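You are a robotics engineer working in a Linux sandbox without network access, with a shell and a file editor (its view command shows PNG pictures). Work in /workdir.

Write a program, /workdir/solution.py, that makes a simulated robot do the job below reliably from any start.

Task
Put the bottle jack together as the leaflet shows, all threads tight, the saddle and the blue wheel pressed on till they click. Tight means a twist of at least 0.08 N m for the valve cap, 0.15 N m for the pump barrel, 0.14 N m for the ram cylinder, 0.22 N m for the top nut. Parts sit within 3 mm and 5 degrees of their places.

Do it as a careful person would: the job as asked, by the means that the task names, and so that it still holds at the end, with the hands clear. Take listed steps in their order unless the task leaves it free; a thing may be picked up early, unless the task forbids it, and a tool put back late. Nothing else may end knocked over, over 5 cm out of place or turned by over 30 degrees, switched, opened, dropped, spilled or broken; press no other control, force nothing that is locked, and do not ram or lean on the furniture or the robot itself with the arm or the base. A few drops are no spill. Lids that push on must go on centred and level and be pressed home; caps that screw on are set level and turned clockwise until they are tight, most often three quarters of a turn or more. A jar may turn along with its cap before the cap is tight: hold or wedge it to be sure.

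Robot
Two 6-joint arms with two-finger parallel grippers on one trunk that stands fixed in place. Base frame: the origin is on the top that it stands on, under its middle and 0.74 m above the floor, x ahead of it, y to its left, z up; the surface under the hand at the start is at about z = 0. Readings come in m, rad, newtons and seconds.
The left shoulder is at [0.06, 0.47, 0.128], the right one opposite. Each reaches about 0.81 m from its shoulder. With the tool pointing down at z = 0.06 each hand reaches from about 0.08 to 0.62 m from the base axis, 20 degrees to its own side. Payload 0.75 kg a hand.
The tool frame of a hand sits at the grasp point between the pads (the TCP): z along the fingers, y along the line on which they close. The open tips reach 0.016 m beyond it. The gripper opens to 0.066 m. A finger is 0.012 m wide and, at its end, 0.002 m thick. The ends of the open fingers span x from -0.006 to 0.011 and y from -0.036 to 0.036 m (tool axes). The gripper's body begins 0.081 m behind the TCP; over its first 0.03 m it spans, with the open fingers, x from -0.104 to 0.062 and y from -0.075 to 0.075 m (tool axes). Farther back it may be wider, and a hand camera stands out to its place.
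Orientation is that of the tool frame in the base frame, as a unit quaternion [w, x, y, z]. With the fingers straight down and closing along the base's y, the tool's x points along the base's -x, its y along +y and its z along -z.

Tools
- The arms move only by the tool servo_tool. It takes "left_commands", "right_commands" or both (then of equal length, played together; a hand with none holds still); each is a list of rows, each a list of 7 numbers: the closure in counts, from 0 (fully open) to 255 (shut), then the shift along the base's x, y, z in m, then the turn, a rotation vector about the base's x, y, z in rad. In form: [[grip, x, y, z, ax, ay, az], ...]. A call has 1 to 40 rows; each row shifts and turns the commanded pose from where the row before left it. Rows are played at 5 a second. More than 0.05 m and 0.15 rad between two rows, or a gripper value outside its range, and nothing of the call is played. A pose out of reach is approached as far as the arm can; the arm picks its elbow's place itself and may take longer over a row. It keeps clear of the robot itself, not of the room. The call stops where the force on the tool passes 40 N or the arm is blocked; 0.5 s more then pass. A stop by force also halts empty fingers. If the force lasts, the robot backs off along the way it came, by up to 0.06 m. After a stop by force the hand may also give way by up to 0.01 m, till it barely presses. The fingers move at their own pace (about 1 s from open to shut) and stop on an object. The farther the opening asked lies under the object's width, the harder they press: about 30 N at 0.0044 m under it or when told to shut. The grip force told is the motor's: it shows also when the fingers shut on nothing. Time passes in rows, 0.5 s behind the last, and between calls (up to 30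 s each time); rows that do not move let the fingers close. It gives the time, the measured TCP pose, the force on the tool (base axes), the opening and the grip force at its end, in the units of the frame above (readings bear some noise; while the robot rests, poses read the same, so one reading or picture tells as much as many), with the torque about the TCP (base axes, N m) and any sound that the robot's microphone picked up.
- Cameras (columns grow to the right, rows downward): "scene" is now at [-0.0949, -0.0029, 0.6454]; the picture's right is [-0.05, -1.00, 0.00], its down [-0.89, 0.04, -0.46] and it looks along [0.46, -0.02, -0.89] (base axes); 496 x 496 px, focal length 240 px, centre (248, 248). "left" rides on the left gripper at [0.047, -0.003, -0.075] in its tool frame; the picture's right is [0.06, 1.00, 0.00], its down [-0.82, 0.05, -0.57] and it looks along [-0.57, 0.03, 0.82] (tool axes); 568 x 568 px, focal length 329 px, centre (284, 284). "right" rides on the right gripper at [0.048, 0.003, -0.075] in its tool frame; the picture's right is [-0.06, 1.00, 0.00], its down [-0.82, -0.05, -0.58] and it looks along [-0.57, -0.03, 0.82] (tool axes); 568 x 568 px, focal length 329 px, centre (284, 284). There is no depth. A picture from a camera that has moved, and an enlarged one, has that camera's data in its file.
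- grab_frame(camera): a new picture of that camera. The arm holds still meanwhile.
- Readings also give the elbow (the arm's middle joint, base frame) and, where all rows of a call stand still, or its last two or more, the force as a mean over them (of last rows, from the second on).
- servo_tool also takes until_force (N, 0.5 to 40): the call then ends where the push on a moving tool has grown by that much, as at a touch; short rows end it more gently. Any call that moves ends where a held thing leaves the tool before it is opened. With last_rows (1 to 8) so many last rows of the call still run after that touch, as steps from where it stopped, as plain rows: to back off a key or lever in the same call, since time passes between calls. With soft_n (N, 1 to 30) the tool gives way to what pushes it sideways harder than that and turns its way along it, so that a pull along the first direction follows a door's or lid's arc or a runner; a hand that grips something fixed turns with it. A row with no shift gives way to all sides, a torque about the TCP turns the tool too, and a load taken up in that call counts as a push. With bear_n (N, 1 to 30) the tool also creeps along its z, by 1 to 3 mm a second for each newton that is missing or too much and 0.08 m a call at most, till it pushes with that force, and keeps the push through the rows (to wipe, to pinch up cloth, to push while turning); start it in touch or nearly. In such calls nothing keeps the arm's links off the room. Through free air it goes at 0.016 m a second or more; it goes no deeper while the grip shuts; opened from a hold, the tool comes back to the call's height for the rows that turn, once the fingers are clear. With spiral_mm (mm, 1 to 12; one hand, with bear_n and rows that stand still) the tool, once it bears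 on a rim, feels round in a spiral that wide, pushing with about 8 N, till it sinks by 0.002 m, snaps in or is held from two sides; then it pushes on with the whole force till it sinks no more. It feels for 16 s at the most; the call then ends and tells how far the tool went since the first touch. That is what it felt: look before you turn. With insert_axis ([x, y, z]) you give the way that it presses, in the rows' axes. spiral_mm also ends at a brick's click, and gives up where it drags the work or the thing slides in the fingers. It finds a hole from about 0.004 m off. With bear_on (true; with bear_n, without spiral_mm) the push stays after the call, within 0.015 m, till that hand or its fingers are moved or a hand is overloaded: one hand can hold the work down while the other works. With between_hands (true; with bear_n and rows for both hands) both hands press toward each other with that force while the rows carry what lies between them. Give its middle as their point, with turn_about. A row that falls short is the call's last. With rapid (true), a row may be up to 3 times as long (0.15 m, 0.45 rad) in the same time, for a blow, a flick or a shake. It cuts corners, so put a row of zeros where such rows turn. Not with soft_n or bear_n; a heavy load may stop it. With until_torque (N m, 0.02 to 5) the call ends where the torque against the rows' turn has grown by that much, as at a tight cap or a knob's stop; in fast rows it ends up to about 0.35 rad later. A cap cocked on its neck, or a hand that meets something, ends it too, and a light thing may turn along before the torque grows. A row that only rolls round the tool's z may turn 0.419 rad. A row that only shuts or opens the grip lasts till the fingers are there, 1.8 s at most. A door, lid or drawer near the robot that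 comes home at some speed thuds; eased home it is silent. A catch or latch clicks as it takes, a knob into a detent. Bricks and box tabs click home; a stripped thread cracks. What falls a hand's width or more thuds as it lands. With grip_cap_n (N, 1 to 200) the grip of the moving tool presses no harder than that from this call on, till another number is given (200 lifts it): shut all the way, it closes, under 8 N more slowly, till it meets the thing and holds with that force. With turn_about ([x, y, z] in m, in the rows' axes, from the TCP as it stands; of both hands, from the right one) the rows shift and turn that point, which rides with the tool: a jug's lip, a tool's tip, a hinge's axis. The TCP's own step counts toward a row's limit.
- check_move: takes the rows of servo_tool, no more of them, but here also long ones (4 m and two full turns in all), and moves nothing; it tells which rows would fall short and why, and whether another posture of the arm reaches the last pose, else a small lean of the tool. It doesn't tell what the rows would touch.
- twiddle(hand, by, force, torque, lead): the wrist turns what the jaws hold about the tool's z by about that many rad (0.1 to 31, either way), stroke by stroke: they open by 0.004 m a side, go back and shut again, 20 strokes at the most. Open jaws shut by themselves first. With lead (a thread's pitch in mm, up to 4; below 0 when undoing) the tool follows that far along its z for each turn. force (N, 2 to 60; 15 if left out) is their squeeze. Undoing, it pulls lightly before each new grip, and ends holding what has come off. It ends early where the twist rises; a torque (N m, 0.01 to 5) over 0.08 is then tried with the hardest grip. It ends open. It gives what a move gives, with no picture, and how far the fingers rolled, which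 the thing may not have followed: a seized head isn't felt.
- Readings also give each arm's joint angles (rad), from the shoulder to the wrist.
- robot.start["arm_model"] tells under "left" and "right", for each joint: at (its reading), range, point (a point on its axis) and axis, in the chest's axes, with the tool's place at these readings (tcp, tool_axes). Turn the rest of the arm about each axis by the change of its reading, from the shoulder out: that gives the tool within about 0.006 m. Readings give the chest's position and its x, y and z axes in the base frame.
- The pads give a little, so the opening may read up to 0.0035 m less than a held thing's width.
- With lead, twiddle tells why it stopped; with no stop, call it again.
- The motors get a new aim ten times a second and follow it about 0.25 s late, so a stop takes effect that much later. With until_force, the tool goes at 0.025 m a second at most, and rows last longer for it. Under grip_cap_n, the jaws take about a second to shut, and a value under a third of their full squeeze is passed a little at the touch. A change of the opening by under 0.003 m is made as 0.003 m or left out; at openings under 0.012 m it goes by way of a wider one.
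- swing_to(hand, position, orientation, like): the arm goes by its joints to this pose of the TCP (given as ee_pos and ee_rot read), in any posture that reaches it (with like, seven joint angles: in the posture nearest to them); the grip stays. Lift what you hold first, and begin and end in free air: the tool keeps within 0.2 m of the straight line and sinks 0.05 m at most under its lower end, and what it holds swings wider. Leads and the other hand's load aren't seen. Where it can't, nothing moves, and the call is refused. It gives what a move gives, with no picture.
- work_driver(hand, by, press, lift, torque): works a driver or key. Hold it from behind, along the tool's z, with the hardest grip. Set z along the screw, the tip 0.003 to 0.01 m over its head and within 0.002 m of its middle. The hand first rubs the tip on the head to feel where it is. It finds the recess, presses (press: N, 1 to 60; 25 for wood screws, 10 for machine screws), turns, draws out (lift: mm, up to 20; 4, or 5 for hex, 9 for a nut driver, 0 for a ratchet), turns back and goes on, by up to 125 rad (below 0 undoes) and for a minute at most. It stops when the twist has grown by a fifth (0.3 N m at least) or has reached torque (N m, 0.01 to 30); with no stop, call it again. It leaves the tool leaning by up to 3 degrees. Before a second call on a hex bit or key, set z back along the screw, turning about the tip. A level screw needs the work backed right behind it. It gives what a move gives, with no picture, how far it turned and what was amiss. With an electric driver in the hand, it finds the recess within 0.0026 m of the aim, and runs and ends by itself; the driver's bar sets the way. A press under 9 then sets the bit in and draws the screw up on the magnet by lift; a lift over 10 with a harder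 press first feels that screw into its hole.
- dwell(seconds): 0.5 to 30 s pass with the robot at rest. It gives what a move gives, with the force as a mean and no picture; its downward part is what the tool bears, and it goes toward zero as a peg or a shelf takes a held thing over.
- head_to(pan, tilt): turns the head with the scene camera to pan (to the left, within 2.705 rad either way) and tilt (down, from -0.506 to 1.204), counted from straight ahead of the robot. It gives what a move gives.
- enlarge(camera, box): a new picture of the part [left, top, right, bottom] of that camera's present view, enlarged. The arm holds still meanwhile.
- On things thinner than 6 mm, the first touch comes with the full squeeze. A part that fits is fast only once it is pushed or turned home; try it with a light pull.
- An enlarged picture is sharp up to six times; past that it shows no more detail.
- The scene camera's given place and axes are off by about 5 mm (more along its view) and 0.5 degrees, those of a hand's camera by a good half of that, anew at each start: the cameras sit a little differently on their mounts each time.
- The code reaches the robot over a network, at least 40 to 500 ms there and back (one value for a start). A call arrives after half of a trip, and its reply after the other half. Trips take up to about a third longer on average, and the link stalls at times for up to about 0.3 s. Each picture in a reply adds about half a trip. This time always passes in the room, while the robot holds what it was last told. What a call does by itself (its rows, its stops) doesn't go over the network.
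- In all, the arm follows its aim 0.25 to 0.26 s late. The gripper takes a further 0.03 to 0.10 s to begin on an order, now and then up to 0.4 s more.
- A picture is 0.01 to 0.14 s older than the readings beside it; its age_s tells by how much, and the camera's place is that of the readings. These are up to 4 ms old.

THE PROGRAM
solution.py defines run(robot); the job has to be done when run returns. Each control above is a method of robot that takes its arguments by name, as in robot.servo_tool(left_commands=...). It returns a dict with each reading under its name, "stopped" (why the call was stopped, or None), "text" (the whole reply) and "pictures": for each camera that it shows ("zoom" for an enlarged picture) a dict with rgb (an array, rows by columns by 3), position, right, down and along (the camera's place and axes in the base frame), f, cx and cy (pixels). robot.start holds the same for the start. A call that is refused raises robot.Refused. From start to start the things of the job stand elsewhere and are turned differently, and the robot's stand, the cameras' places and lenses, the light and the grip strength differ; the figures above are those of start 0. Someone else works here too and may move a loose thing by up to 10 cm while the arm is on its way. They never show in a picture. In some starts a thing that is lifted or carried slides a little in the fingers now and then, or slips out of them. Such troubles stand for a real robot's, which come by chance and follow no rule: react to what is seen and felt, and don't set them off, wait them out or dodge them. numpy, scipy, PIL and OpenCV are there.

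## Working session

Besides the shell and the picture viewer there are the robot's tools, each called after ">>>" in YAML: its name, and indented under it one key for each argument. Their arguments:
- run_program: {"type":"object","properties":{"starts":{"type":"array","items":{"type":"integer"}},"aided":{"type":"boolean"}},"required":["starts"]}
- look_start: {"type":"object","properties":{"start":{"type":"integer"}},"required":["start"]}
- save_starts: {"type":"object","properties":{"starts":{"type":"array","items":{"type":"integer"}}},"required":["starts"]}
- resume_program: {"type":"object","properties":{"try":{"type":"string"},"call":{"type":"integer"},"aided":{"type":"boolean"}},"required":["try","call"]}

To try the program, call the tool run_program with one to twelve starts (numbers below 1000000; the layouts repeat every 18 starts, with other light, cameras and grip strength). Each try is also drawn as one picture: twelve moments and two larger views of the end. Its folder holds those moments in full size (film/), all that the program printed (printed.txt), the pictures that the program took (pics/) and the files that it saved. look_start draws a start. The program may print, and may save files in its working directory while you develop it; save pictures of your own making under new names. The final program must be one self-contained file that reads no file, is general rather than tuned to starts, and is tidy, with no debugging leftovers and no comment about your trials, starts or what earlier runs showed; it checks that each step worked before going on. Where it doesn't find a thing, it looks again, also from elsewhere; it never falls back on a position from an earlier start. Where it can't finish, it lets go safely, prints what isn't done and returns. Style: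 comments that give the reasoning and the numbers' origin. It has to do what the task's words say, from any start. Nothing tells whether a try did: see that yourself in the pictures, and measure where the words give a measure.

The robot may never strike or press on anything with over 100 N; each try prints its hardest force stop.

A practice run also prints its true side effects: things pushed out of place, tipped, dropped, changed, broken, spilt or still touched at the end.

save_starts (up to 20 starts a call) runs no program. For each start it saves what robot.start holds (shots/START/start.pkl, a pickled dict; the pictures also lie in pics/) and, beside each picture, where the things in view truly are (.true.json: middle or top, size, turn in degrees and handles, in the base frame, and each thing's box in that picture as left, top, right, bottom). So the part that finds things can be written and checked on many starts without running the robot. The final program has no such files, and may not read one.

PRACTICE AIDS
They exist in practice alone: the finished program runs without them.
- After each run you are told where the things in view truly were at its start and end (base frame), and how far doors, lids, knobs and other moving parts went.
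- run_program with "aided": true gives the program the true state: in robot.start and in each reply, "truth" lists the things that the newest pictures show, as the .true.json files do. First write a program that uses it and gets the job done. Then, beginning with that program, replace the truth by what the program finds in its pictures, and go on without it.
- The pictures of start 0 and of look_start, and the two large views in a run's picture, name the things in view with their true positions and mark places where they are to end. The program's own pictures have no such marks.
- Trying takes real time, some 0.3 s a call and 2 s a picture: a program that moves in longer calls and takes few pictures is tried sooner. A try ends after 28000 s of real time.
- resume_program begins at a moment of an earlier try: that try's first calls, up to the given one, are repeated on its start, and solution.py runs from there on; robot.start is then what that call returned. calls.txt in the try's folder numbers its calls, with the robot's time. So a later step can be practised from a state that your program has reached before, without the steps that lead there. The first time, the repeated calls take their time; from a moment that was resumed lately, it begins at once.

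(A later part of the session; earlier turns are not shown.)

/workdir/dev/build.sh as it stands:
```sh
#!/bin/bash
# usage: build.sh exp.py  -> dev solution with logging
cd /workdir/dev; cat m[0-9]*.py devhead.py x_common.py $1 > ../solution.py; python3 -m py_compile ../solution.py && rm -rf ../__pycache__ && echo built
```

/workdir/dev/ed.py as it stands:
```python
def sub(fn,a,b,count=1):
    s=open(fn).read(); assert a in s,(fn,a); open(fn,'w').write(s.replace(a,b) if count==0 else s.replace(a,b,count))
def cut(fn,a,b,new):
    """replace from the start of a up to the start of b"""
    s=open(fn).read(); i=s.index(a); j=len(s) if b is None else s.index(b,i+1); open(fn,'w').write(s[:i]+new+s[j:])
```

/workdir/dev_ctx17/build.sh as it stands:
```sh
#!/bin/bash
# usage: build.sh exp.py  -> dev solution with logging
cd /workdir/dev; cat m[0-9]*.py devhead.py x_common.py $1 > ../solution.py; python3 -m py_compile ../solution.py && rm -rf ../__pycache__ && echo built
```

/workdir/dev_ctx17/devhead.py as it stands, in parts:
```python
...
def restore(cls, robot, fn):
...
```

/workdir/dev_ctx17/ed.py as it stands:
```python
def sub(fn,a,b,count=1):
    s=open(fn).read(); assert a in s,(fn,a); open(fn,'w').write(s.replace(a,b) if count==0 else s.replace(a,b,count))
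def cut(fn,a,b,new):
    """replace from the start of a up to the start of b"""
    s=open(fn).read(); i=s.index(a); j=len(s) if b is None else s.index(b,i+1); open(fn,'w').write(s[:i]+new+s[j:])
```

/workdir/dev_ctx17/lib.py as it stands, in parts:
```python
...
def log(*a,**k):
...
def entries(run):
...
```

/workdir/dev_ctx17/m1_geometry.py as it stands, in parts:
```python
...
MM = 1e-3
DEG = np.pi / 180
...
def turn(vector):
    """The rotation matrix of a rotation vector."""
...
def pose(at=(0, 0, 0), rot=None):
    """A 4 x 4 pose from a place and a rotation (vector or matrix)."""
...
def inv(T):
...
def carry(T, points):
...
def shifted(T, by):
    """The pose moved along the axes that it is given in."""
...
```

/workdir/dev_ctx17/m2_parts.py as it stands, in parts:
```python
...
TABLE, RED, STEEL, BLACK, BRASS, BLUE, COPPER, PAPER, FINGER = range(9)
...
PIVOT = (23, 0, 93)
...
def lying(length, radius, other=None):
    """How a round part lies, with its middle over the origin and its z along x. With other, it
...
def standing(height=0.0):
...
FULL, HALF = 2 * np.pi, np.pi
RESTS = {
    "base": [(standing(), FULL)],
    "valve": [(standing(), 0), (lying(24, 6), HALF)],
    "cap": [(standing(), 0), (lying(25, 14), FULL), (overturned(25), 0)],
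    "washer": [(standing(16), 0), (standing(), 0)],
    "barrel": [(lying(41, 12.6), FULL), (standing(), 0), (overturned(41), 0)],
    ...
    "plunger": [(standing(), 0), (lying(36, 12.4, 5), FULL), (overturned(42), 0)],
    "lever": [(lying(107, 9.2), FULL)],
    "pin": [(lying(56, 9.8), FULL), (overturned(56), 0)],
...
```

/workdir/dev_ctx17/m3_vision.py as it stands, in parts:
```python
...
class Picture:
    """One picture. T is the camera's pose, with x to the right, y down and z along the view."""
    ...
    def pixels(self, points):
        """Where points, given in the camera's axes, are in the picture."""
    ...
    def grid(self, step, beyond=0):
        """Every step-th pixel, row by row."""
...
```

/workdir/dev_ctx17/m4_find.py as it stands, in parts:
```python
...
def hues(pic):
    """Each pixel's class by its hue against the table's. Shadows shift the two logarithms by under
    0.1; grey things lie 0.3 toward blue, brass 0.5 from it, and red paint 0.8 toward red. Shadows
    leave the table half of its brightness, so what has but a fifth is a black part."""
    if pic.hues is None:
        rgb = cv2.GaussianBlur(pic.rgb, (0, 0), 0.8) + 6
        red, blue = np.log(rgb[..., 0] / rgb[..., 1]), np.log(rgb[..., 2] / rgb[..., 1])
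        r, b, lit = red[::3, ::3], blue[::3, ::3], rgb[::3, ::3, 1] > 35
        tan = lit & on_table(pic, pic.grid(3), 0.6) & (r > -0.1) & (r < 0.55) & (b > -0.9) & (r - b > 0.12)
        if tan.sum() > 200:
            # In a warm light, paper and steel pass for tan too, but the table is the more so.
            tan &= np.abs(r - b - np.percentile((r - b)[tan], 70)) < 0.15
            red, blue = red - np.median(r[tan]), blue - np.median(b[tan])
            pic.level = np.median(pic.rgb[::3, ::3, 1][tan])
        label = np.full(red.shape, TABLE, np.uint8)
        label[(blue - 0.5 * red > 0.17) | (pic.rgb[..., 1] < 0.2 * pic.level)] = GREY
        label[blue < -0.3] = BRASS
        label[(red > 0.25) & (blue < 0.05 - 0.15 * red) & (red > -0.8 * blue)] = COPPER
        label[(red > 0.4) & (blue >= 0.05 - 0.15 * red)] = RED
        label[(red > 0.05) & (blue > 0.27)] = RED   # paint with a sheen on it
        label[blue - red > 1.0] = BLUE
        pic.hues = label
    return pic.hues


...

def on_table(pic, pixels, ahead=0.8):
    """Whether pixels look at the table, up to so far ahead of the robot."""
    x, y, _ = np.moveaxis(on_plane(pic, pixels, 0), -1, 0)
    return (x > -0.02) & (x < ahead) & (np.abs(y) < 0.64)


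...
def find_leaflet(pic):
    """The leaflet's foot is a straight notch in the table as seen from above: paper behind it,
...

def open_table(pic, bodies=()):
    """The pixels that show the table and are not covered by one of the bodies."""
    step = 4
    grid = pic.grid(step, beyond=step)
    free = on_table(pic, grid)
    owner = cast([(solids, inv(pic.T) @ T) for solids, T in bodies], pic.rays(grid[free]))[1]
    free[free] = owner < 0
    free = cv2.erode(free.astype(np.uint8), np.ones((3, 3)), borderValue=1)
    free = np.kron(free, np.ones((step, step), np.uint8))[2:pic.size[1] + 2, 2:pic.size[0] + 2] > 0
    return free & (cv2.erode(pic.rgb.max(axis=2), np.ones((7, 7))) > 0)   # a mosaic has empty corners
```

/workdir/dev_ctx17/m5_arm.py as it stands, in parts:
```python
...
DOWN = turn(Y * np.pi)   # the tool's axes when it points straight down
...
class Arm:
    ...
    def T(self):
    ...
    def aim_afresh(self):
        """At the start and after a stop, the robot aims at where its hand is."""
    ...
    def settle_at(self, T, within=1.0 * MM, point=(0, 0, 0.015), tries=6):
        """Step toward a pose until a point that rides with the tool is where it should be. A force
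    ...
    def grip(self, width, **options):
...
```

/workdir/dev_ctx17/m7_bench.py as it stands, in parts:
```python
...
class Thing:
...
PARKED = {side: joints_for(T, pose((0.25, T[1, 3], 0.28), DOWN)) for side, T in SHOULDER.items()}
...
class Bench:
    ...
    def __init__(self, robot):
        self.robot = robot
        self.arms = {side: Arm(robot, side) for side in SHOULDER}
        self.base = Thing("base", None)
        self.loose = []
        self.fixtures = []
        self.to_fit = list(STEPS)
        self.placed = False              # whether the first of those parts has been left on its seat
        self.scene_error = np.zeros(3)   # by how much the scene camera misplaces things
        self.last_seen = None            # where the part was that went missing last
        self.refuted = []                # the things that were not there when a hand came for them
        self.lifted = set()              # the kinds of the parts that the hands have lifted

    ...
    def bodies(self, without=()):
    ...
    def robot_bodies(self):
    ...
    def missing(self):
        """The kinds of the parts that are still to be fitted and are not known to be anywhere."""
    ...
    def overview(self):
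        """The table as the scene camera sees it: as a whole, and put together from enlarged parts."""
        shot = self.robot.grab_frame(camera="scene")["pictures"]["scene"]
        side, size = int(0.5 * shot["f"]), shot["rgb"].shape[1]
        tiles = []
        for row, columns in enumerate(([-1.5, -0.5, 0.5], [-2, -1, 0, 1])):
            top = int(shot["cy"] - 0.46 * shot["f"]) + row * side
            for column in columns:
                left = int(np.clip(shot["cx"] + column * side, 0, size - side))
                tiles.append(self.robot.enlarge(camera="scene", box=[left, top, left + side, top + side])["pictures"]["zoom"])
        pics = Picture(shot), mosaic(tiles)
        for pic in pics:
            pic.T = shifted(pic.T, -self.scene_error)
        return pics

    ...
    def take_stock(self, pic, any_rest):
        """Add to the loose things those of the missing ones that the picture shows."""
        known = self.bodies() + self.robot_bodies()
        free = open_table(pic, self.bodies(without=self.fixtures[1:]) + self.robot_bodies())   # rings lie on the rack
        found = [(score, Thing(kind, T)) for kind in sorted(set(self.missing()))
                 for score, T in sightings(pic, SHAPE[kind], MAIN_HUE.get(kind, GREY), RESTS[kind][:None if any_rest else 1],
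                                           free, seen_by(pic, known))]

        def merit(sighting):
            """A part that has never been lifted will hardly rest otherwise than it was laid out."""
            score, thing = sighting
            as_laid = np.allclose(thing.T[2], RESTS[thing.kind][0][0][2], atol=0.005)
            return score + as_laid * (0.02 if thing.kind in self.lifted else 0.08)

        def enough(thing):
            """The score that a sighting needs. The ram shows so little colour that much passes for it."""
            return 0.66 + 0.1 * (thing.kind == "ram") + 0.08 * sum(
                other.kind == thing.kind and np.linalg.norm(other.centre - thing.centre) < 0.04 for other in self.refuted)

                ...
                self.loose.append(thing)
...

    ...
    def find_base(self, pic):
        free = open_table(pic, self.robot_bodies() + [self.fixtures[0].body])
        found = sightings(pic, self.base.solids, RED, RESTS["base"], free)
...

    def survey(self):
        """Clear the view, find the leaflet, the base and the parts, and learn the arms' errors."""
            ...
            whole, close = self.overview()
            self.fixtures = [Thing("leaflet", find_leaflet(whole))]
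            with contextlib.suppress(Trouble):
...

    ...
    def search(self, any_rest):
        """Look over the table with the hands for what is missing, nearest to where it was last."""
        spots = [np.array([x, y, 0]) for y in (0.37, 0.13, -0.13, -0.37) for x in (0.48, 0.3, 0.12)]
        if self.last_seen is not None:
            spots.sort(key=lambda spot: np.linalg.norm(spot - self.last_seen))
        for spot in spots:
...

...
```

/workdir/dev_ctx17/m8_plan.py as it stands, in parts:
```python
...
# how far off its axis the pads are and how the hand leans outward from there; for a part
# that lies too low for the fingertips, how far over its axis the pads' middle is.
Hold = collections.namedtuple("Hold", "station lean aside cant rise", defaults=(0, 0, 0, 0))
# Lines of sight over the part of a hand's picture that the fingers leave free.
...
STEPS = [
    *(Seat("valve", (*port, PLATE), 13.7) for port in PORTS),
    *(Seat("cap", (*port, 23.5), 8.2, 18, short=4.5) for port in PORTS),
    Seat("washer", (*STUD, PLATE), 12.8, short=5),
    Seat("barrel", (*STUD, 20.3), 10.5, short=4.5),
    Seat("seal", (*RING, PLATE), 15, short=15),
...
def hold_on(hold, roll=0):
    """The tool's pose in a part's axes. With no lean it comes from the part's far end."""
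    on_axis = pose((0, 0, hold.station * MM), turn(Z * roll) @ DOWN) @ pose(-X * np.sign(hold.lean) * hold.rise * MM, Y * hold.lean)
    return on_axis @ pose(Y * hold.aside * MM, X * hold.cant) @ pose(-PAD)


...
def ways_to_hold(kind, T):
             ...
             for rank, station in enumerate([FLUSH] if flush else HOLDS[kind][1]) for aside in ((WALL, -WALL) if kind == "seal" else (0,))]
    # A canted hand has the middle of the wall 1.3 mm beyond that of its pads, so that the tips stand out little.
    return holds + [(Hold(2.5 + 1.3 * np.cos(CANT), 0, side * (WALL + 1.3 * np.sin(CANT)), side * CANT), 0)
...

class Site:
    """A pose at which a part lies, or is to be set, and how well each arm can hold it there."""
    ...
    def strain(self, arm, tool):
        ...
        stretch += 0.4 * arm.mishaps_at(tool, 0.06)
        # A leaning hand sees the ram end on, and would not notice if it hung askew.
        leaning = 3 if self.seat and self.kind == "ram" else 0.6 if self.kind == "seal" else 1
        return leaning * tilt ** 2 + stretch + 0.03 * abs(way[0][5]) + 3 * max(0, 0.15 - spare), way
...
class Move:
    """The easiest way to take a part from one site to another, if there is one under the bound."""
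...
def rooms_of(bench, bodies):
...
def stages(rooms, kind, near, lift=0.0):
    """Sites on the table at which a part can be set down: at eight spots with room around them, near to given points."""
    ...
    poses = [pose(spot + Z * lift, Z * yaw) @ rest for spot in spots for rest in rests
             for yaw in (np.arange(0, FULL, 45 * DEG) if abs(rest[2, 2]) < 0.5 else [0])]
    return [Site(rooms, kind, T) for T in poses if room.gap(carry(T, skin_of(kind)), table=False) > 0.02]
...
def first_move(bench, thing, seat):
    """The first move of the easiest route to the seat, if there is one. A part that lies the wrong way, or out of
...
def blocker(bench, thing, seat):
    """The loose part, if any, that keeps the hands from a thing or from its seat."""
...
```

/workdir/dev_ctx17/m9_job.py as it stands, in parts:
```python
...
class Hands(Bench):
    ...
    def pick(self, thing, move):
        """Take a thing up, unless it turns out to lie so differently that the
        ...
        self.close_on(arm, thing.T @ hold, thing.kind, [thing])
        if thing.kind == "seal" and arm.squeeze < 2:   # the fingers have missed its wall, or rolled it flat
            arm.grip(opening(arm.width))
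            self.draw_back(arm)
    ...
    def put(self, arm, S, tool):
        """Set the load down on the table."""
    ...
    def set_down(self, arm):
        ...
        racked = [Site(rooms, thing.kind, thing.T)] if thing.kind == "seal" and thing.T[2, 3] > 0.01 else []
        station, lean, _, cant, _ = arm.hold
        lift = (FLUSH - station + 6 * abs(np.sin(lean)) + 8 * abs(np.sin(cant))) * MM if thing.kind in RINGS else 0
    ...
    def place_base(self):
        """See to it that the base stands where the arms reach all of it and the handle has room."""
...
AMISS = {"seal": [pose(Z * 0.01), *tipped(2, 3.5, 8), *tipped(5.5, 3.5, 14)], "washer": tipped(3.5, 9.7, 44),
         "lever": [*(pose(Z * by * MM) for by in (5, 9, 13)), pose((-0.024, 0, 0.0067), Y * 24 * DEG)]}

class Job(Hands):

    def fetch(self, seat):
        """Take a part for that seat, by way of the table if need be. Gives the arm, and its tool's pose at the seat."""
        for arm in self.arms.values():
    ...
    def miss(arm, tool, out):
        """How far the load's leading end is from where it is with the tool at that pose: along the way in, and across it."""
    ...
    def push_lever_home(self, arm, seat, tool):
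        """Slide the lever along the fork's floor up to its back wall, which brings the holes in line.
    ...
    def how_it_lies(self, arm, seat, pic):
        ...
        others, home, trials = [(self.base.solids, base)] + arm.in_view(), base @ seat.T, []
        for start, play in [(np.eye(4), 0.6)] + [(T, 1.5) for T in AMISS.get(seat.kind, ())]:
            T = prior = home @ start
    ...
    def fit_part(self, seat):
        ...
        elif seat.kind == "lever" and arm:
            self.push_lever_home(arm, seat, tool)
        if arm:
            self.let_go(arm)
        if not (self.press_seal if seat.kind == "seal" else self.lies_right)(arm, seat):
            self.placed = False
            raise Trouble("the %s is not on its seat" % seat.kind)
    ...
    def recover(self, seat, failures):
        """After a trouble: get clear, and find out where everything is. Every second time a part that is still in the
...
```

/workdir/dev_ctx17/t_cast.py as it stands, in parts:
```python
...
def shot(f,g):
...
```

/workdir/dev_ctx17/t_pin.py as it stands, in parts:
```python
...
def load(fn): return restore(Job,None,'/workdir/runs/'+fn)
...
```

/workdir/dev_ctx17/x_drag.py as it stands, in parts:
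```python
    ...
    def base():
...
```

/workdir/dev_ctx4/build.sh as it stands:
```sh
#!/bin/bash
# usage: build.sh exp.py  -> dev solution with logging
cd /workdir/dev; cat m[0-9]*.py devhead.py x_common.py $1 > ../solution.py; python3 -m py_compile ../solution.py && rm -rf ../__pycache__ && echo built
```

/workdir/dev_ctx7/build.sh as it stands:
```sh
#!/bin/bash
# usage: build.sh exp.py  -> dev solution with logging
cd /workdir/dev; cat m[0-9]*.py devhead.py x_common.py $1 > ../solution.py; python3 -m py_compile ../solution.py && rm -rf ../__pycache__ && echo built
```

View /tmp/a.png

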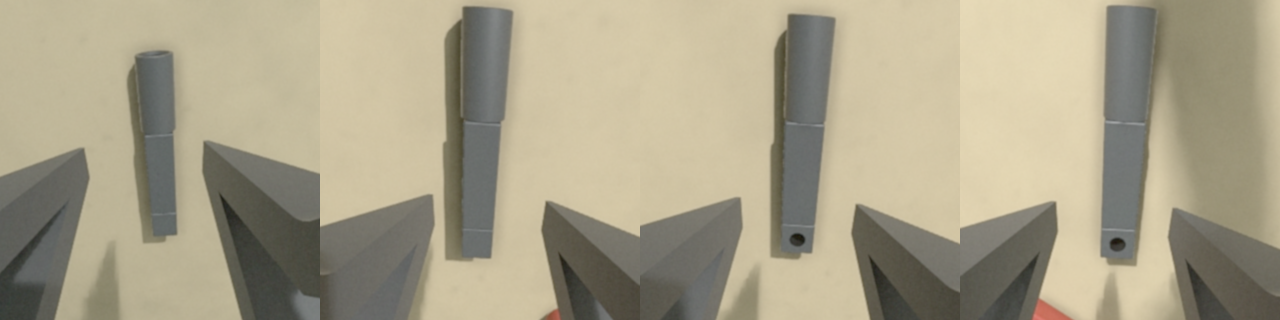

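```bash
cd /workdir/dev; export OMP_NUM_THREADS=1; cat > /tmp/e.py <<'E'
from ed import *
f='m8_plan.py'
sub(f,'''# that lies too low for the fingertips, how far over its axis the pads' middle is.
Hold = collections.namedtuple("Hold", "station lean aside cant rise", defaults=(0, 0, 0, 0))''','''# that lies too low for the fingertips, how far over its axis the pads' middle is; for the
# lever, the turn about its axis from the faces with the hole to those that the fingers have.
Hold = collections.namedtuple("Hold", "station lean aside cant rise roll", defaults=(0, 0, 0, 0, 0))''')
sub(f,'''    on_axis = pose((0, 0, hold.station * MM), turn(Z * roll) @ DOWN) @ pose(-X * np.sign(hold.lean) * hold.rise * MM, Y * hold.lean)
    return on_axis @ pose(''','''    on_axis = pose((0, 0, hold.station * MM), turn(Z * (roll + hold.roll)) @ DOWN)
    leaning = on_axis @ pose(-X * np.sign(hold.lean) * hold.rise * MM, Y * hold.lean)
    return leaning @ pose(''')
sub(f,'''    # A canted hand has the middle''','''    if kind == "lever":
        return holds + [(hold._replace(roll=HALF / 2), cost) for hold, cost in holds]
    # A canted hand has the middle''')
sub(f,'''if abs(rest[2, 2]) < 0.5 else [0])]''','''if abs(rest[2, 2]) < 0.5 or kind == "lever" else [0])]''')
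f='m2_parts.py'
sub(f,'''"lever": [(lying(107, 9.2), FULL)],''','''"lever": [(lying(107, 9.2), FULL), (standing(), HALF), (lying(107, 9.4, 7.9) @ pose(rot=Z * HALF / 2), FULL)],''')
f='m9_job.py'
sub(f,'station, lean, _, cant, _ = arm.hold','station, lean, _, cant, *_ = arm.hold')
sub(f,'''        if thing.kind == "seal" and arm.squeeze < 2:   # the fingers have missed its wall, or rolled it flat
            arm.grip(''','''        # After a fall the lever may lie with its hole up. The fingers tell, as it is 1.6 mm wider across the hole than along it.
        rolled = thing.kind == "lever" and abs(arm.width - width) < 3 * MM and (arm.width > 16.4 * MM) != bool(arm.hold.roll)
        if rolled:
            thing.T = thing.T @ pose(rot=Z * HALF / 2)
        if rolled or thing.kind == "seal" and arm.squeeze < 2:   # the fingers may miss a seal's wall, or roll it flat
            arm.grip(''')
sub(f,'''

class Job(Hands):
''','''# On its seat the handle sags by 4 degrees about the pin, and the lever's play in the fork lets it turn aside.
SAGGING = [inv(STEPS[-1].T) @ pose(np.array(PIVOT) * MM, np.array([0, 4, yaw]) * DEG) @ pose(-np.array(PIVOT) * MM) @ STEPS[-1].T
           for yaw in np.linspace(-6, 6, 9)]


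class Job(Hands):
''')
sub(f,'for T in AMISS.get(seat.kind, ())]','for T in {**AMISS, "handle": SAGGING}.get(seat.kind, ())]')
sub(f,'''            self.push_lever_home(arm, seat, tool)
''','''            self.push_lever_home(arm, seat, tool)
        elif seat.kind == "handle" and arm:   # back in line, as the push has turned it aside by the lever's play
            out = self.base.T[:3, 0]
            arm.settle_at(shifted(tool, out * self.miss(arm, tool, out)[0] - Z * 0.002), tries=4)
''')
f='m4_find.py'
sub(f,'''def on_table(pic, pixels, ahead=0.8):
    """Whether pixels look at the table, up to so far ahead of the robot."""''','''def on_table(pic, pixels, rear=-0.02, ahead=0.8):
    """Whether pixels look at the table, between these values of x. It goes back at least to under the robot's mast."""''')
sub(f,'(x > -0.02) & (x < ahead)','(x > rear) & (x < ahead)')
sub(f,'on_table(pic, pic.grid(3), 0.6)','on_table(pic, pic.grid(3), ahead=0.6)')
sub(f,'''def open_table(pic, bodies=()):
    """The pixels that show the table and are not covered by one of the bodies."""''','''def find_rear(pic):
    """How far back the table goes: 12 mm short of the first strip between the arms that is mostly not of its colour."""
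    xs = np.arange(-0.032, -0.2, -0.004)
    strips = np.stack([*np.meshgrid(xs, np.linspace(-0.33, 0.33, 67), indexing="ij"), np.zeros((len(xs), 67))], axis=-1)
    at = pic.pixels(carry(inv(pic.T), strips)).astype(np.float32)
    shares = cv2.remap((hues(pic) == TABLE).astype(np.float32), at[..., 0], at[..., 1], cv2.INTER_LINEAR).mean(axis=1)
    return xs[np.argmax(np.r_[shares[:-1], 0] < 0.3)] + 0.012


def open_table(pic, rear, bodies):
    """The pixels that show the table, from its rear on, and are not covered by one of the bodies."""''')
sub(f,'free = on_table(pic, grid)','free = on_table(pic, grid, rear)')
f='m7_bench.py'
sub(f,'free = open_table(pic, self.bodies(','free = open_table(pic, self.rear, self.bodies(')
sub(f,'free = open_table(pic, self.robot_bodies()','free = open_table(pic, self.rear, self.robot_bodies()')
sub(f,'''        self.last_seen = None  ''','''        self.rear = 0.0                  # the x at which the table ends behind the robot
        self.last_seen = None  ''')
sub(f,'self.fixtures = [Thing("leaflet", find_leaflet(whole))]','self.fixtures, self.rear = [Thing("leaflet", find_leaflet(whole))], find_rear(whole)')
sub(f,'int(0.5 * shot["f"])','int(0.53 * shot["f"])')
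sub(f,'0.46 * shot["f"]','0.45 * shot["f"]')
sub(f,'''for x in (0.48, 0.3, 0.12)]
''','''for x in (0.48, 0.3, 0.12)]
        spots += [np.array([0, y, 0]) for y in (0.22, -0.22)]
''')
E
python3 - < /tmp/e.py; grep -n "open_table\|on_table" *.py | cut -c1-120; grep -n "def restore" -A16 devhead.py; sed -n 1,40p t_fake.py | cut -c1-160
```

```text
m4_find.py:18:        tan = lit & on_table(pic, pic.grid(3), ahead=0.6) & (r > -0.1) & (r < 0.55) & (b > -0.9) & (r - b 
m4_find.py:101:def on_table(pic, pixels, rear=-0.02, ahead=0.8):
m4_find.py:236:def open_table(pic, rear, bodies):
m4_find.py:240:    free = on_table(pic, grid, rear)
m7_bench.py:180:        free = open_table(pic, self.rear, self.bodies(without=self.fixtures[1:]) + self.robot_bodies()) 
m7_bench.py:217:        free = open_table(pic, self.rear, self.robot_bodies() + [self.fixtures[0].body])
46:def restore(cls, robot, fn):
47-    job = cls.__new__(cls); job.robot = robot
48-    job.arms = {s: Arm.__new__(Arm) for s in SHOULDER}
49-    class U(pickle.Unpickler):
50-        def persistent_load(self, p): return globals()[p[1]] if p[0] == 'cls' else job.arms[p[1]]
51-    st = U(open(fn, 'rb')).load()
52-    job.__dict__.update(st['bench']); Spy.calls = st['calls']
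53-    job.to_fit = list(STEPS[len(STEPS) - len(job.to_fit):])
54-    job.__dict__.setdefault('lifted', set()); job.__dict__.setdefault('refuted', [])
55-    for t in job.loose: t.__dict__.setdefault('doubtful', False)
56-    for s, a in job.arms.items(): a.jolted = False; a.squeeze = 0; a.mishaps = []; a.__dict__.update(st['arms'][s]); a.robot = robot; a.hold = a.hold and Hold(*a.hold)
57-    return job
58-
59-def truth_of(job, name):
60-    t = job.robot.grab_frame(camera='scene').get('truth', [])
61-    B = [x for x in t if x['name'] == 'jack base']
62-    if not B: return None
"""Control-flow smoke test with a kinematic stand-in robot; vision is skipped."""
from lib import *
import traceback
class Fake:
    class Refused(Exception): pass
    def __init__(self,job):
        self.job=job; self.n=0; self.rows=0
        self.T={s:tool_at(SHOULDER[s],a.read) for s,a in job.arms.items()}; self.w={s:a.width for s,a in job.arms.items()}
        self.floor=0; self.turn=0
    def servo_tool(self,**k):
        self.n+=1; stopped=None
        for s in self.T:
            rows=k.get(s+'_commands',[])
            assert len(rows)<=40
            for r in rows:
                m=3 if k.get('rapid') else 1
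                assert np.linalg.norm(r[1:4])<=0.05*m and np.linalg.norm(r[4:])<=0.15*m,r
                assert 0<=r[0]<=255
                self.T[s]=pose(self.T[s][:3,3]+r[1:4],turn(r[4:])@self.T[s][:3,:3]); self.rows+=1
                self.w[s]=0.066*(1-r[0]/255) if r[0]<255 else HOLDS[self.kind()][0]*MM
            if rows and 'bear_n' in k and self.job.to_fit and self.job.arms[s].load:
                a=self.job.arms[s]; seat=self.job.to_fit[0]; out=self.job.base.T[:3,:3]@seat.way
                off=(a.T@a.load[1]-self.job.base.T@seat.entry)[:3,3]
                if np.linalg.norm(np.cross(off,out))<0.005: self.T[s]=shifted(self.T[s],-out*max(0,off@out-seat.short))
            if rows and 'until_torque' in k:
                self.turn+=1
                if self.turn>3:
                    stopped='stopped by torque'
                    for r in rows[::-1]: self.T[s]=pose(self.T[s][:3,3]-r[1:4],turn(r[4:]).T@self.T[s][:3,:3])
            elif 'bear_n' in k: self.turn=0
        out=dict(clock=self.rows*0.2+self.n*0.7,stopped=stopped,text='heard: snap' if k.get('bear_n',0)>15 else '')
        for s,T in self.T.items():
            x,y,z,w=Rotation.from_matrix(T[:3,:3]).as_quat()
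            out.update({s+'_ee_pos':T[:3,3],s+'_ee_rot':[w,x,y,z],s+'_width':self.w[s],s+'_force':[0,0,0],s+'_moment':np.zeros(3),s+'_grasp_force':30*(self.job.
        return out
    def kind(self): return self.cur
def setup(state):
    job=restore(Job,None,'/workdir/runs/'+state)
    for a in job.arms.values(): a.read=PARKED[a.side]-a.offsets; a.aim_afresh(); a.load=None
    r=Fake(job); job.robot=r
```

```bash
cd /workdir/dev; export OMP_NUM_THREADS=1; sed -i "s/job.__dict__.setdefault('lifted', set());/job.__dict__.setdefault('rear', -0.02); job.__dict__.setdefault('lifted', set());/" devhead.py; cat > /tmp/t.py <<'E'
from lib import *
import json
np.set_printoptions(precision=3)
o=[]
for d in sorted(glob.glob('../runs/056_*')):
  for fn in sorted(glob.glob(d+'/pics/*_scene.json'))[1:2]:
    j=json.load(open(fn)); j['rgb']=cv2.imread(fn[:-4]+'png')[:,:,::-1].copy()
    o.append(find_rear(Picture(j)))
print(np.array(o))
job=restore(Job,None,'/workdir/runs/056_start176/state_trouble1879.pkl'); job.rear=o[9]
for a in job.arms.values(): a.read=PARKED[a.side]-a.offsets; a.aim_afresh()
E=[e for e in entries('056_start176') if e['text'].startswith('stock') and 1820<e['call']<1880]
for e in E:
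    job.loose=[t for t in job.loose if t.kind!='lever']
    t0=time.time(); job.take_stock(e['pic'],True)
    L=[t for t in job.loose if t.kind=='lever']
    print(e['call'],[(t.centre,round(t.score,2),t.T[2,:3]) for t in L],round(time.time()-t0,1))
    if L: keep=L[0]
job.loose=[t for t in job.loose if t.kind!='lever']+[keep]
t0=time.time(); m=first_move(job,keep,STEPS[16]); print(m and (m.cost,m.arm.side,m.hold,m.goal.T[:3,3]),time.time()-t0)
E
python3 - < /tmp/t.py &
cat > /tmp/t2.py <<'E'
from lib import *
for d in sorted(glob.glob('../runs/056_*')):
    job=restore(Job,None,d+'/state_15.pkl')
    th=[t for t in job.loose if t.kind=='lever'][0]; th.T=th.T@pose(rot=Z*HALF/2); out=[]
    for k in range(4):
        t0=time.time(); m=first_move(job,th,STEPS[16])
        if m is None: out.append('NONE'); break
        out.append('%.1f %s lean %d roll %d tilts %s up %.0f (%.0fs)'%(m.cost,m.arm.side,m.hold.lean/DEG,m.hold.roll/DEG,[round(np.arccos(np.clip(-T[2, 2], -1, 1)) / DEG) for T in (m.take, m.leave)],m.goal.T[2,2],time.time()-t0))
        if m.goal.seat: break
        th.T=m.goal.T
    print(d[-3:],' | '.join(out),flush=True)
E
timeout 200 python3 - < /tmp/t2.py; wait; grep -a -h "plan lever" ../runs/056_*/log.txt | cut -c1-50
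```

```text
163 1.6 right lean -59 roll 90 tilts [30, 60] up 1 (16s) | 2.9 left lean -29 roll 0 tilts [30, 60] up 0 (17s)
[-0.096 -0.048 -0.044 -0.04  -0.044 -0.092 -0.06  -0.032 -0.092 -0.092 -0.048 -0.036]
1830 [(array([-0.045, -0.321,  0.009]), np.float64(0.95), array([-1.,  0.,  0.]))] 3.3
1843 [] 1.6
1846 [] 1.7
1849 [] 1.2
1852 [] 1.8
1856 [(array([0.03 , 0.069, 0.009]), np.float64(0.73), array([-1.,  0.,  0.]))] 1.9
1860 [] 1.0
1863 [] 0.9
1867 [] 1.6
1870 [] 1.1
1873 [] 1.2
1876 [] 1.0
1879 [] 1.1
(np.float64(0.929402610745265), 'left', Hold(station=52, lean=2.0943951023931953, aside=0, cant=0, rise=0, roll=0), array([0.1  , 0.147, 0.009])) 17.44070029258728
164 1.6 right lean -59 roll 90 tilts [30, 60] up 1 (15s) | 1.6 right lean 45 roll 0 tilts [45, 45] up 0 (14s) | 1.4 right lean 90 roll 0 tilts [0, 0] up 0 (0s)
165 1.6 right lean 45 roll 90 tilts [45, 45] up 1 (17s) | 1.4 right lean -45 roll 0 tilts [45, 45] up 0 (0s)
166 0.3 right lean 90 roll 90 tilts [0, 1] up 0 (16s) | 2.0 right lean -59 roll 90 tilts [29, 60] up 1 (17s) | 1.6 right lean 45 roll 0 tilts [45, 45] up 0 (0s)
168 1.6 right lean 45 roll 90 tilts [45, 45] up 1 (14s) | 1.6 left lean 45 roll 0 tilts [45, 45] up 0 (0s)
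170 1.9 right lean 45 roll 90 tilts [45, 45] up 1 (15s) | 1.5 left lean -59 roll 0 tilts [60, 30] up 0 (0s)
171 0.3 right lean -90 roll 90 tilts [0, 1] up 0 (13s) | 1.7 right lean -59 roll 90 tilts [29, 60] up 1 (13s) | 1.6 right lean -45 roll 0 tilts [45, 45] up 0 (0s)
173 1.6 right lean -59 roll 90 tilts [30, 60] up 1 (14s) | 1.4 right lean -45 roll 0 tilts [45, 45] up 0 (0s)
174 1.6 right lean -59 roll 90 tilts [30, 60] up 1 (14s) | 1.4 right lean -45 roll 0 tilts [45, 45] up 0 (0s)
[2179] plan lever 1.172 right tilts [0, 0] to [188
[1642] plan lever 1.366 right tilts [0, 0] to [257
[1895] plan lever 0.576 right tilts [15, 15] to [2
[1581] plan lever 0.600 right tilts [15, 15] to [3
[1649] plan lever 0.946 right tilts [15, 15] to [3
[1773] plan lever 0.295 right tilts [0, 0] to [228
[1797] plan lever 0.430 left tilts [0, 0] to [313.
[1834] plan lever 0.824 left tilts [0, 0] to [313.
[1913] plan lever 0.794 left tilts [0, 0] to [314.
[2003] plan lever 1.197 left tilts [0, 0] to [316.
[2077] plan lever 1.594 left tilts [0, 0] to [317.
[2148] plan lever 1.995 left tilts [0, 0] to [317.
[2179] plan lever 0.681 left tilts [0, 0] to [317.
[2182] plan lever 0.504 left tilts [0, 0] to [317.
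[2255] plan lever 0.815 left tilts [0, 0] to [316.
[1523] plan lever 0.701 left tilts [0, 0] to [243.
[1806] plan lever 0.484 right tilts [0, 0] to [231
[1710] plan lever 0.571 right tilts [15, 15] to [3
[1592] plan lever 0.413 right tilts [0, 0] to [202
[1811] plan lever 0.615 right tilts [15, 15] to [2
[2021] plan lever 0.279 right tilts [0, 0] to [228
[2049] plan lever 0.433 left tilts [0, 0] to [326.
[1514] plan lever 0.774 right tilts [15, 15] to [3
```

```bash
cd /workdir/dev; export OMP_NUM_THREADS=1; cat > /tmp/e.py <<'E'
from ed import *
f='m8_plan.py'
sub(f,'''        # A leaning hand sees the ram end on, and would not notice if it hung askew.
''','''        # The wrist sweeps the lever over its fork, which it can't do level if it leans far.
        stretch += 2.5 * bool(self.seat and self.kind == "lever" and tilt > 40 * DEG)
        # A leaning hand sees the ram end on, and would not notice if it hung askew.
''')
E
python3 - < /tmp/e.py
cat > /tmp/t.py <<'E'
from lib import *
job=restore(Job,None,'/workdir/runs/056_start176/state_trouble1879.pkl'); job.rear=-.092
for a in job.arms.values(): a.read=PARKED[a.side]-a.offsets; a.aim_afresh()
e=[e for e in entries('056_start176') if e['text'].startswith('stock') and e['call']==1830][0]
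job.take_stock(e['pic'],True)
th=[t for t in job.loose if t.kind=='lever'][0]
print(blocker(job,th,STEPS[16]))
t0=time.time(); m=first_move(job,th,STEPS[16]); print(m and (m.cost,m.arm.side,m.hold,m.goal.T[:3,3]),time.time()-t0)
E
python3 - < /tmp/t.py
cat > x_lever.py <<'E'


def begin(job):
    job.survey()
    log("RESULT stock", job.missing(), job.rear, len(job.fixtures))
    for attempt in range(3):
        try:
            job.place_base()
            for up in (1, 0):
                thing = [t for t in job.loose if t.kind == "lever"][0]
                if up and thing.T[2, 2] > 0.5:
                    continue
                rooms = rooms_of(job, job.bodies(without=[thing]))
                start, best = Site(rooms, "lever", thing.T), None
                for st in stages(rooms, "lever", [thing.centre]):
                    if (st.T[2, 2] > 0.5 if up else abs(st.T[2, 1]) > 0.5):
                        m = Move(start, st, best.cost if best else np.inf)
                        best = m if m.cost < np.inf else best
                log("RESULT plan", up, best and best.cost)
                if best and job.pick(thing, best):
                    job.put(best.arm, best.goal.T, best.leave)
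            break
        except Trouble as t:
            log("RESULT trouble", t)
            job.recover(STEPS[0], 1)
    job.to_fit = [STEPS[k] for k in (5, 14, 15, 16, 17, 18)]
    return job
E
./build.sh x_lever.py
```

```text
None
(np.float64(1.1308523003155577), 'right', Hold(station=52, lean=1.5707963267948966, aside=0, cant=0, rise=0, roll=0), array([0.25, 0.08, 0.09])) 0.06488251686096191
built
```

```bash
cd /workdir/dev; python3 - <<'E'
from ed import *
sub('x_lever.py','''    job.to_fit = [''','''    for thing in job.loose:
        if thing.kind == "lever" and abs(thing.T[2, 1]) > 0.5:
            thing.T = thing.T @ inv(RESTS["lever"][2][0]) @ RESTS["lever"][0][0]
    job.to_fit = [''')
E
./build.sh x_lever.py
```

```text
built
```

>>> run_program:
  starts: [144,149,151,154,157,160]

```text
start 144: the program ran to its end; ended at 1271 s after 817 calls; force stops 0; side effects: none; picture: runs/057_start144/film.png
truly, at the start (base frame, m): jack base middle [0.201, -0.045, 0.051], turned 151.0 degrees; check valve middle [0.378, 0.303, 0.012], turned 123.0 degrees; copper washer middle [0.361, 0.107, 0.017], turned -89.0 degrees; return spring middle [0.201, -0.215, 0.01], turned -124.0 degrees; pump plunger middle [0.271, 0.164, 0.021], turned 106.0 degrees; tank seal middle [0.375, 0.245, 0.019], turned -89.0 degrees; tank seal middle [0.377, 0.165, 0.019], turned -89.0 degrees; jack ram middle [0.338, -0.215, 0.073], turned -120.0 degrees; oil tank middle [0.404, -0.005, 0.045], turned -111.0 degrees; pump lever middle [0.403, -0.319, 0.009], turned -130.0 degrees; pivot pin middle [0.225, -0.397, 0.01], turned 168.0 degrees; jack handle middle [0.403, -0.166, 0.011], turned 74.0 degrees; valve cap middle [0.29, 0.221, 0.013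], turned 179.0 degrees; valve cap middle [0.466, 0.261, 0.013], turned 137.0 degrees; pump barrel middle [0.173, 0.173, 0.013], turned -160.0 degrees; ram cylinder middle [0.454, 0.389, 0.015], turned -61.0 degrees
truly, at the end (base frame, m): jack base middle [0.18, 0.029, 0.051], turned 144.0 degrees; copper washer middle [0.361, 0.107, 0.017], turned -89.0 degrees; pump plunger middle [0.128, 0.067, 0.061], turned -27.0 degrees; tank seal middle [0.375, 0.245, 0.019], turned -89.0 degrees; tank seal middle [0.377, 0.165, 0.019], turned -89.0 degrees; jack ram middle [0.338, -0.215, 0.073], turned -120.0 degrees; oil tank middle [0.404, -0.005, 0.045], turned -111.0 degrees; pump lever middle [0.126, 0.069, 0.092], turned 143.0 degrees; pivot pin middle [0.167, 0.05, 0.093], turned 143.0 degrees; jack handle middle [0.048, 0.128, 0.085], turned 143.0 degrees; valve cap middle [0.29, 0.221, 0.013], turned 179.0 degrees; valve cap middle [0.466, 0.261, 0.013], turned 137.0 degrees; pump barrel middle [0.127, 0.067, 0.041], turned 56.0 degrees; ram cylinder middle [0.454, 0.389, 0.015], turned -61.0 degrees; top nut middle [0.229, 0.246, 0.013], turned 2.0 degrees; jack saddle middle [0.351, -0.45, 0.008], turned 171.0 degrees
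The jack is put together.

start 149: the program ran to its end; ended at 1147 s after 722 calls; force stops 0; side effects: none; picture: runs/057_start149/film.png
truly, at the start (base frame, m): jack base middle [0.159, -0.023, 0.051], turned 139.0 degrees; copper washer middle [0.402, 0.169, 0.017], turned -90.0 degrees; return spring middle [0.12, -0.236, 0.01], turned -45.0 degrees; pump plunger middle [0.339, 0.049, 0.021], turned 72.0 degrees; tank seal middle [0.42, 0.307, 0.019], turned -90.0 degrees; tank seal middle [0.42, 0.227, 0.019], turned -90.0 degrees; jack ram middle [0.423, -0.257, 0.073], turned -87.0 degrees; oil tank middle [0.409, 0.059, 0.045], turned -22.0 degrees; pump lever middle [0.312, -0.273, 0.009], turned 24.0 degrees; pivot pin middle [0.112, -0.298, 0.01], turned -85.0 degrees; jack handle middle [0.38, -0.395, 0.011], turned -162.0 degrees; valve cap middle [0.284, 0.167, 0.013], turned 159.0 degrees; valve cap middle [0.471, 0.435, 0.013], turned -178.0 degrees; pump barrel middle [0.326, -0.189, 0.013], turned 92.0 degrees; ram cylinder middle [0.349, -0.062, 0.015], turned -130.0 degrees; top nut middle [0.042, 0.182, 0.013], turned 19.0 degrees
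truly, at the end (base frame, m): jack base middle [0.159, 0.052, 0.051], turned 141.0 degrees; check valve middle [0.28, -0.22, 0.012], turned -93.0 degrees; check valve middle [0.199, 0.271, 0.012], turned -101.0 degrees; copper washer middle [0.402, 0.169, 0.017], turned -90.0 degrees; tank seal middle [0.42, 0.307, 0.019], turned -90.0 degrees; tank seal middle [0.42, 0.227, 0.019], turned -90.0 degrees; jack ram middle [0.423, -0.257, 0.073], turned -87.0 degrees; oil tank middle [0.409, 0.059, 0.045], turned -22.0 degrees; pump lever middle [0.107, 0.094, 0.092], turned 141.0 degrees; pivot pin middle [0.148, 0.074, 0.093], turned 141.0 degrees; jack handle middle [0.031, 0.156, 0.085], turned 141.0 degrees; valve cap middle [0.284, 0.167, 0.013], turned 159.0 degrees; valve cap middle [0.471, 0.435, 0.013], turned -178.0 degrees; pump barrel middle [0.109, 0.093, 0.041], turned 30.0 degrees; ram cylinder middle [0.349, -0.062, 0.015], turned -130.0 degrees; top nut middle [0.042, 0.182, 0.013], turned 19.0 degrees
Trouble with the barrel: the barrel slipped out of the fingers.
Trouble with the pin: the pin slipped out of the fingers.
Trouble with the handle: the handle slipped out of the fingers.
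The jack is put together.

start 151: the program ran to its end; ended at 1202 s after 791 calls; force stops 0; side effects: none; picture: runs/057_start151/film.png
truly, at the start (base frame, m): jack base middle [0.235, 0.009, 0.051], turned -90.0 degrees; check valve middle [0.208, -0.243, 0.012], turned -177.0 degrees; copper washer middle [0.343, 0.158, 0.017], turned -91.0 degrees; return spring middle [0.441, -0.229, 0.01], turned -162.0 degrees; pump plunger middle [0.328, -0.07, 0.021], turned 6.0 degrees; tank seal middle [0.363, 0.296, 0.019], turned -91.0 degrees; tank seal middle [0.362, 0.216, 0.019], turned -91.0 degrees; jack ram middle [0.393, -0.21, 0.073], turned -112.0 degrees; oil tank middle [0.473, 0.281, 0.045], turned -148.0 degrees; pump lever middle [0.36, 0.039, 0.009], turned 16.0 degrees; pivot pin middle [0.327, -0.153, 0.01], turned 114.0 degrees; jack handle middle [0.075, -0.26, 0.011], turned -167.0 degrees; valve cap middle [0.17, 0.351, 0.013], turned 36.0 degrees; valve cap middle [0.254, 0.422, 0.013], turned -14.0 degrees; pump barrel middle [0.105, -0.063, 0.013], turned 46.0 degrees; ram cylinder middle [0.189, 0.236, 0.015], turned -14.0 degrees
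truly, at the end (base frame, m): jack base middle [0.218, 0.015, 0.051], turned -62.0 degrees; check valve middle [0.208, -0.243, 0.012], turned -177.0 degrees; copper washer middle [0.343, 0.158, 0.017], turned -91.0 degrees; pump plunger middle [0.248, -0.042, 0.061], turned -134.0 degrees; tank seal middle [0.363, 0.296, 0.019], turned -91.0 degrees; tank seal middle [0.362, 0.216, 0.019], turned -91.0 degrees; jack ram middle [0.305, -0.399, 0.073], turned -140.0 degrees; oil tank middle [0.473, 0.281, 0.045], turned -148.0 degrees; pump lever middle [0.25, -0.044, 0.092], turned -62.0 degrees; pivot pin middle [0.221, -0.01, 0.093], turned -62.0 degrees; jack handle middle [0.296, -0.13, 0.085], turned -62.0 degrees; valve cap middle [0.17, 0.351, 0.013], turned 36.0 degrees; valve cap middle [0.254, 0.422, 0.013], turned -14.0 degrees; pump barrel middle [0.249, -0.042, 0.041], turned 166.0 degrees; ram cylinder middle [0.189, 0.236, 0.015], turned -14.0 degrees; top nut middle [0.076, 0.251, 0.013], turned -72.0 degrees
Trouble with the barrel: the base is not where it was.
Trouble with the barrel: the base is not where it was.
The jack is put together.

start 154: the program ran to its end; ended at 1310 s after 799 calls; force stops 0; side effects: none; picture: runs/057_start154/film.png
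truly, at the start (base frame, m): jack base middle [0.282, 0.087, 0.051], turned 32.0 degrees; check valve middle [0.405, 0.149, 0.012], turned -159.0 degrees; copper washer middle [0.452, 0.219, 0.017], turned -90.0 degrees; return spring middle [0.213, -0.245, 0.01], turned -139.0 degrees; pump plunger middle [0.642, 0.386, 0.021], turned 15.0 degrees; tank seal middle [0.47, 0.357, 0.019], turned -90.0 degrees; tank seal middle [0.47, 0.277, 0.019], turned -90.0 degrees; jack ram middle [0.445, -0.23, 0.073], turned -123.0 degrees; oil tank middle [0.377, 0.337, 0.045], turned 79.0 degrees; pump lever middle [0.21, -0.128, 0.009], turned 154.0 degrees; pivot pin middle [0.298, -0.219, 0.01], turned -110.0 degrees; jack handle middle [0.459, -0.4, 0.011], turned 118.0 degrees; valve cap middle [0.144, 0.274, 0.013], turned 131.0 degrees; valve cap middle [0.457, 0.429, 0.013], turned -9.0 degrees; pump barrel middle [0.119, 0.129, 0.013], turned 139.0 degrees; ram cylinder middle [0.404, -0.041, 0.015], turned 22.0 degrees
truly, at the end (base frame, m): jack base middle [0.28, 0.106, 0.051], turned 35.0 degrees; check valve middle [0.32, 0.331, 0.012], turned 59.0 degrees; check valve middle [0.405, 0.149, 0.012], turned -159.0 degrees; copper washer middle [0.452, 0.219, 0.017], turned -90.0 degrees; return spring middle [0.333, 0.142, 0.066], turned 15.0 degrees; pump plunger middle [0.333, 0.143, 0.061], turned 35.0 degrees; tank seal middle [0.47, 0.357, 0.019], turned -90.0 degrees; tank seal middle [0.47, 0.277, 0.019], turned -90.0 degrees; jack ram middle [0.445, -0.23, 0.073], turned -123.0 degrees; oil tank middle [0.377, 0.337, 0.045], turned 79.0 degrees; pump lever middle [0.335, 0.145, 0.092], turned 35.0 degrees; pivot pin middle [0.304, 0.111, 0.093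], turned 35.0 degrees; jack handle middle [0.415, 0.201, 0.085], turned 35.0 degrees; valve cap middle [0.144, 0.274, 0.013], turned 131.0 degrees; valve cap middle [0.457, 0.429, 0.013], turned -9.0 degrees; pump barrel middle [0.333, 0.143, 0.041], turned -1.0 degrees
Trouble with the plunger: the fingers did not close on the plunger.
Trouble with the plunger: the plunger had to be pushed out of its corner.
Trouble with the plunger: the plunger had to be pushed out of its corner.
Trouble with the pin: the pin does not go in.
The jack is put together.

start 157: the program ran to its end; ended at 1201 s after 740 calls; force stops 0; side effects: none; picture: runs/057_start157/film.png
truly, at the start (base frame, m): jack base middle [0.331, 0.073, 0.051], turned -1.0 degrees; check valve middle [0.403, -0.019, 0.012], turned -26.0 degrees; copper washer middle [0.458, 0.224, 0.017], turned -89.0 degrees; return spring middle [0.251, -0.034, 0.01], turned -46.0 degrees; pump plunger middle [0.395, 0.21, 0.021], turned 41.0 degrees; tank seal middle [0.473, 0.362, 0.019], turned -89.0 degrees; tank seal middle [0.475, 0.282, 0.019], turned -89.0 degrees; jack ram middle [0.385, -0.143, 0.073], turned -71.0 degrees; oil tank middle [0.181, 0.094, 0.045], turned -148.0 degrees; pump lever middle [0.295, -0.173, 0.009], turned -141.0 degrees; pivot pin middle [0.404, -0.296, 0.01], turned 144.0 degrees; jack handle middle [0.492, -0.215, 0.011], turned 92.0 degrees; valve cap middle [0.291, 0.328, 0.013], turned -133.0 degrees; valve cap middle [0.134, 0.344, 0.013], turned -80.0 degrees; pump barrel middle [0.073, -0.065, 0.013], turned 173.0 degrees; ram cylinder middle [0.495, 0.077, 0.015], turned 70.0 degrees
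truly, at the end (base frame, m): jack base middle [0.312, 0.112, 0.051], turned -57.0 degrees; copper washer middle [0.458, 0.224, 0.017], turned -89.0 degrees; return spring middle [0.347, 0.057, 0.066], turned -27.0 degrees; pump plunger middle [0.347, 0.057, 0.061], turned 47.0 degrees; tank seal middle [0.473, 0.362, 0.019], turned -89.0 degrees; tank seal middle [0.475, 0.282, 0.019], turned -89.0 degrees; jack ram middle [0.385, -0.143, 0.073], turned -71.0 degrees; oil tank middle [0.181, 0.094, 0.045], turned -148.0 degrees; pump lever middle [0.348, 0.055, 0.092], turned -58.0 degrees; pivot pin middle [0.316, 0.087, 0.093], turned -57.0 degrees; jack handle middle [0.4, -0.029, 0.085], turned -58.0 degrees; valve cap middle [0.291, 0.328, 0.013], turned -133.0 degrees; valve cap middle [0.134, 0.344, 0.013], turned -80.0 degrees; pump barrel middle [0.347, 0.057, 0.041], turned 8.0 degrees; ram cylinder middle [0.495, 0.077, 0.015], turned 70.0 degrees; top nut middle [0.307, 0.436, 0.013], turned 98.0 degrees
Trouble with the barrel: the barrel slipped out of the fingers.
The jack is put together.

start 160: the program ran to its end; ended at 1495 s after 881 calls; force stops 0; side effects: none; picture: runs/057_start160/film.png
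truly, at the start (base frame, m): jack base middle [0.406, 0.014, 0.051], turned 22.0 degrees; check valve middle [0.437, -0.181, 0.012], turned -50.0 degrees; check valve middle [0.209, 0.262, 0.012], turned -27.0 degrees; copper washer middle [0.452, 0.169, 0.017], turned -90.0 degrees; return spring middle [0.292, -0.358, 0.01], turned -100.0 degrees; pump plunger middle [0.359, 0.137, 0.021], turned -60.0 degrees; tank seal middle [0.47, 0.227, 0.019], turned -90.0 degrees; jack ram middle [0.442, -0.237, 0.073], turned -65.0 degrees; pump lever middle [0.279, -0.17, 0.009], turned -71.0 degrees; pivot pin middle [0.101, -0.36, 0.01], turned 89.0 degrees; jack handle middle [0.473, -0.353, 0.011], turned -156.0 degrees; valve cap middle [0.284, 0.371, 0.013], turned -92.0 degrees; valve cap middle [0.287, 0.169, 0.013], turned -147.0 degrees; pump barrel middle [0.203, -0.02, 0.013], turned -141.0 degrees; ram cylinder middle [0.178, 0.158, 0.015], turned -106.0 degrees; top nut middle [0.359, 0.264, 0.013], turned 100.0 degrees
truly, at the end (base frame, m): jack base middle [0.285, 0.035, 0.051], turned -81.0 degrees; check valve middle [0.437, -0.181, 0.012], turned -50.0 degrees; check valve middle [0.209, 0.262, 0.012], turned -27.0 degrees; copper washer middle [0.452, 0.169, 0.017], turned -90.0 degrees; return spring middle [0.295, -0.03, 0.066], turned -47.0 degrees; pump plunger middle [0.296, -0.029, 0.061], turned -97.0 degrees; tank seal middle [0.47, 0.307, 0.019], turned -90.0 degrees; tank seal middle [0.47, 0.227, 0.019], turned -90.0 degrees; jack ram middle [0.442, -0.237, 0.073], turned -65.0 degrees; oil tank middle [0.402, 0.441, 0.045], turned 175.0 degrees; pump lever middle [0.295, -0.032, 0.092], turned -83.0 degrees; pivot pin middle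 [0.279, 0.011, 0.093], turned -82.0 degrees; jack handle middle [0.308, -0.129, 0.085], turned -82.0 degrees; valve cap middle [0.284, 0.371, 0.013], turned -92.0 degrees; valve cap middle [0.287, 0.169, 0.013], turned -147.0 degrees; pump barrel middle [0.295, -0.029, 0.041], turned 135.0 degrees
Trouble with the lever: the lever slipped out of the fingers.
Trouble with the pin: the pin had to be pushed out of its corner.
Trouble with the pin: the pin had to be pushed out of its corner.
Trouble with the pin: the pin had to be pushed out of its corner.
The jack is put together.
```

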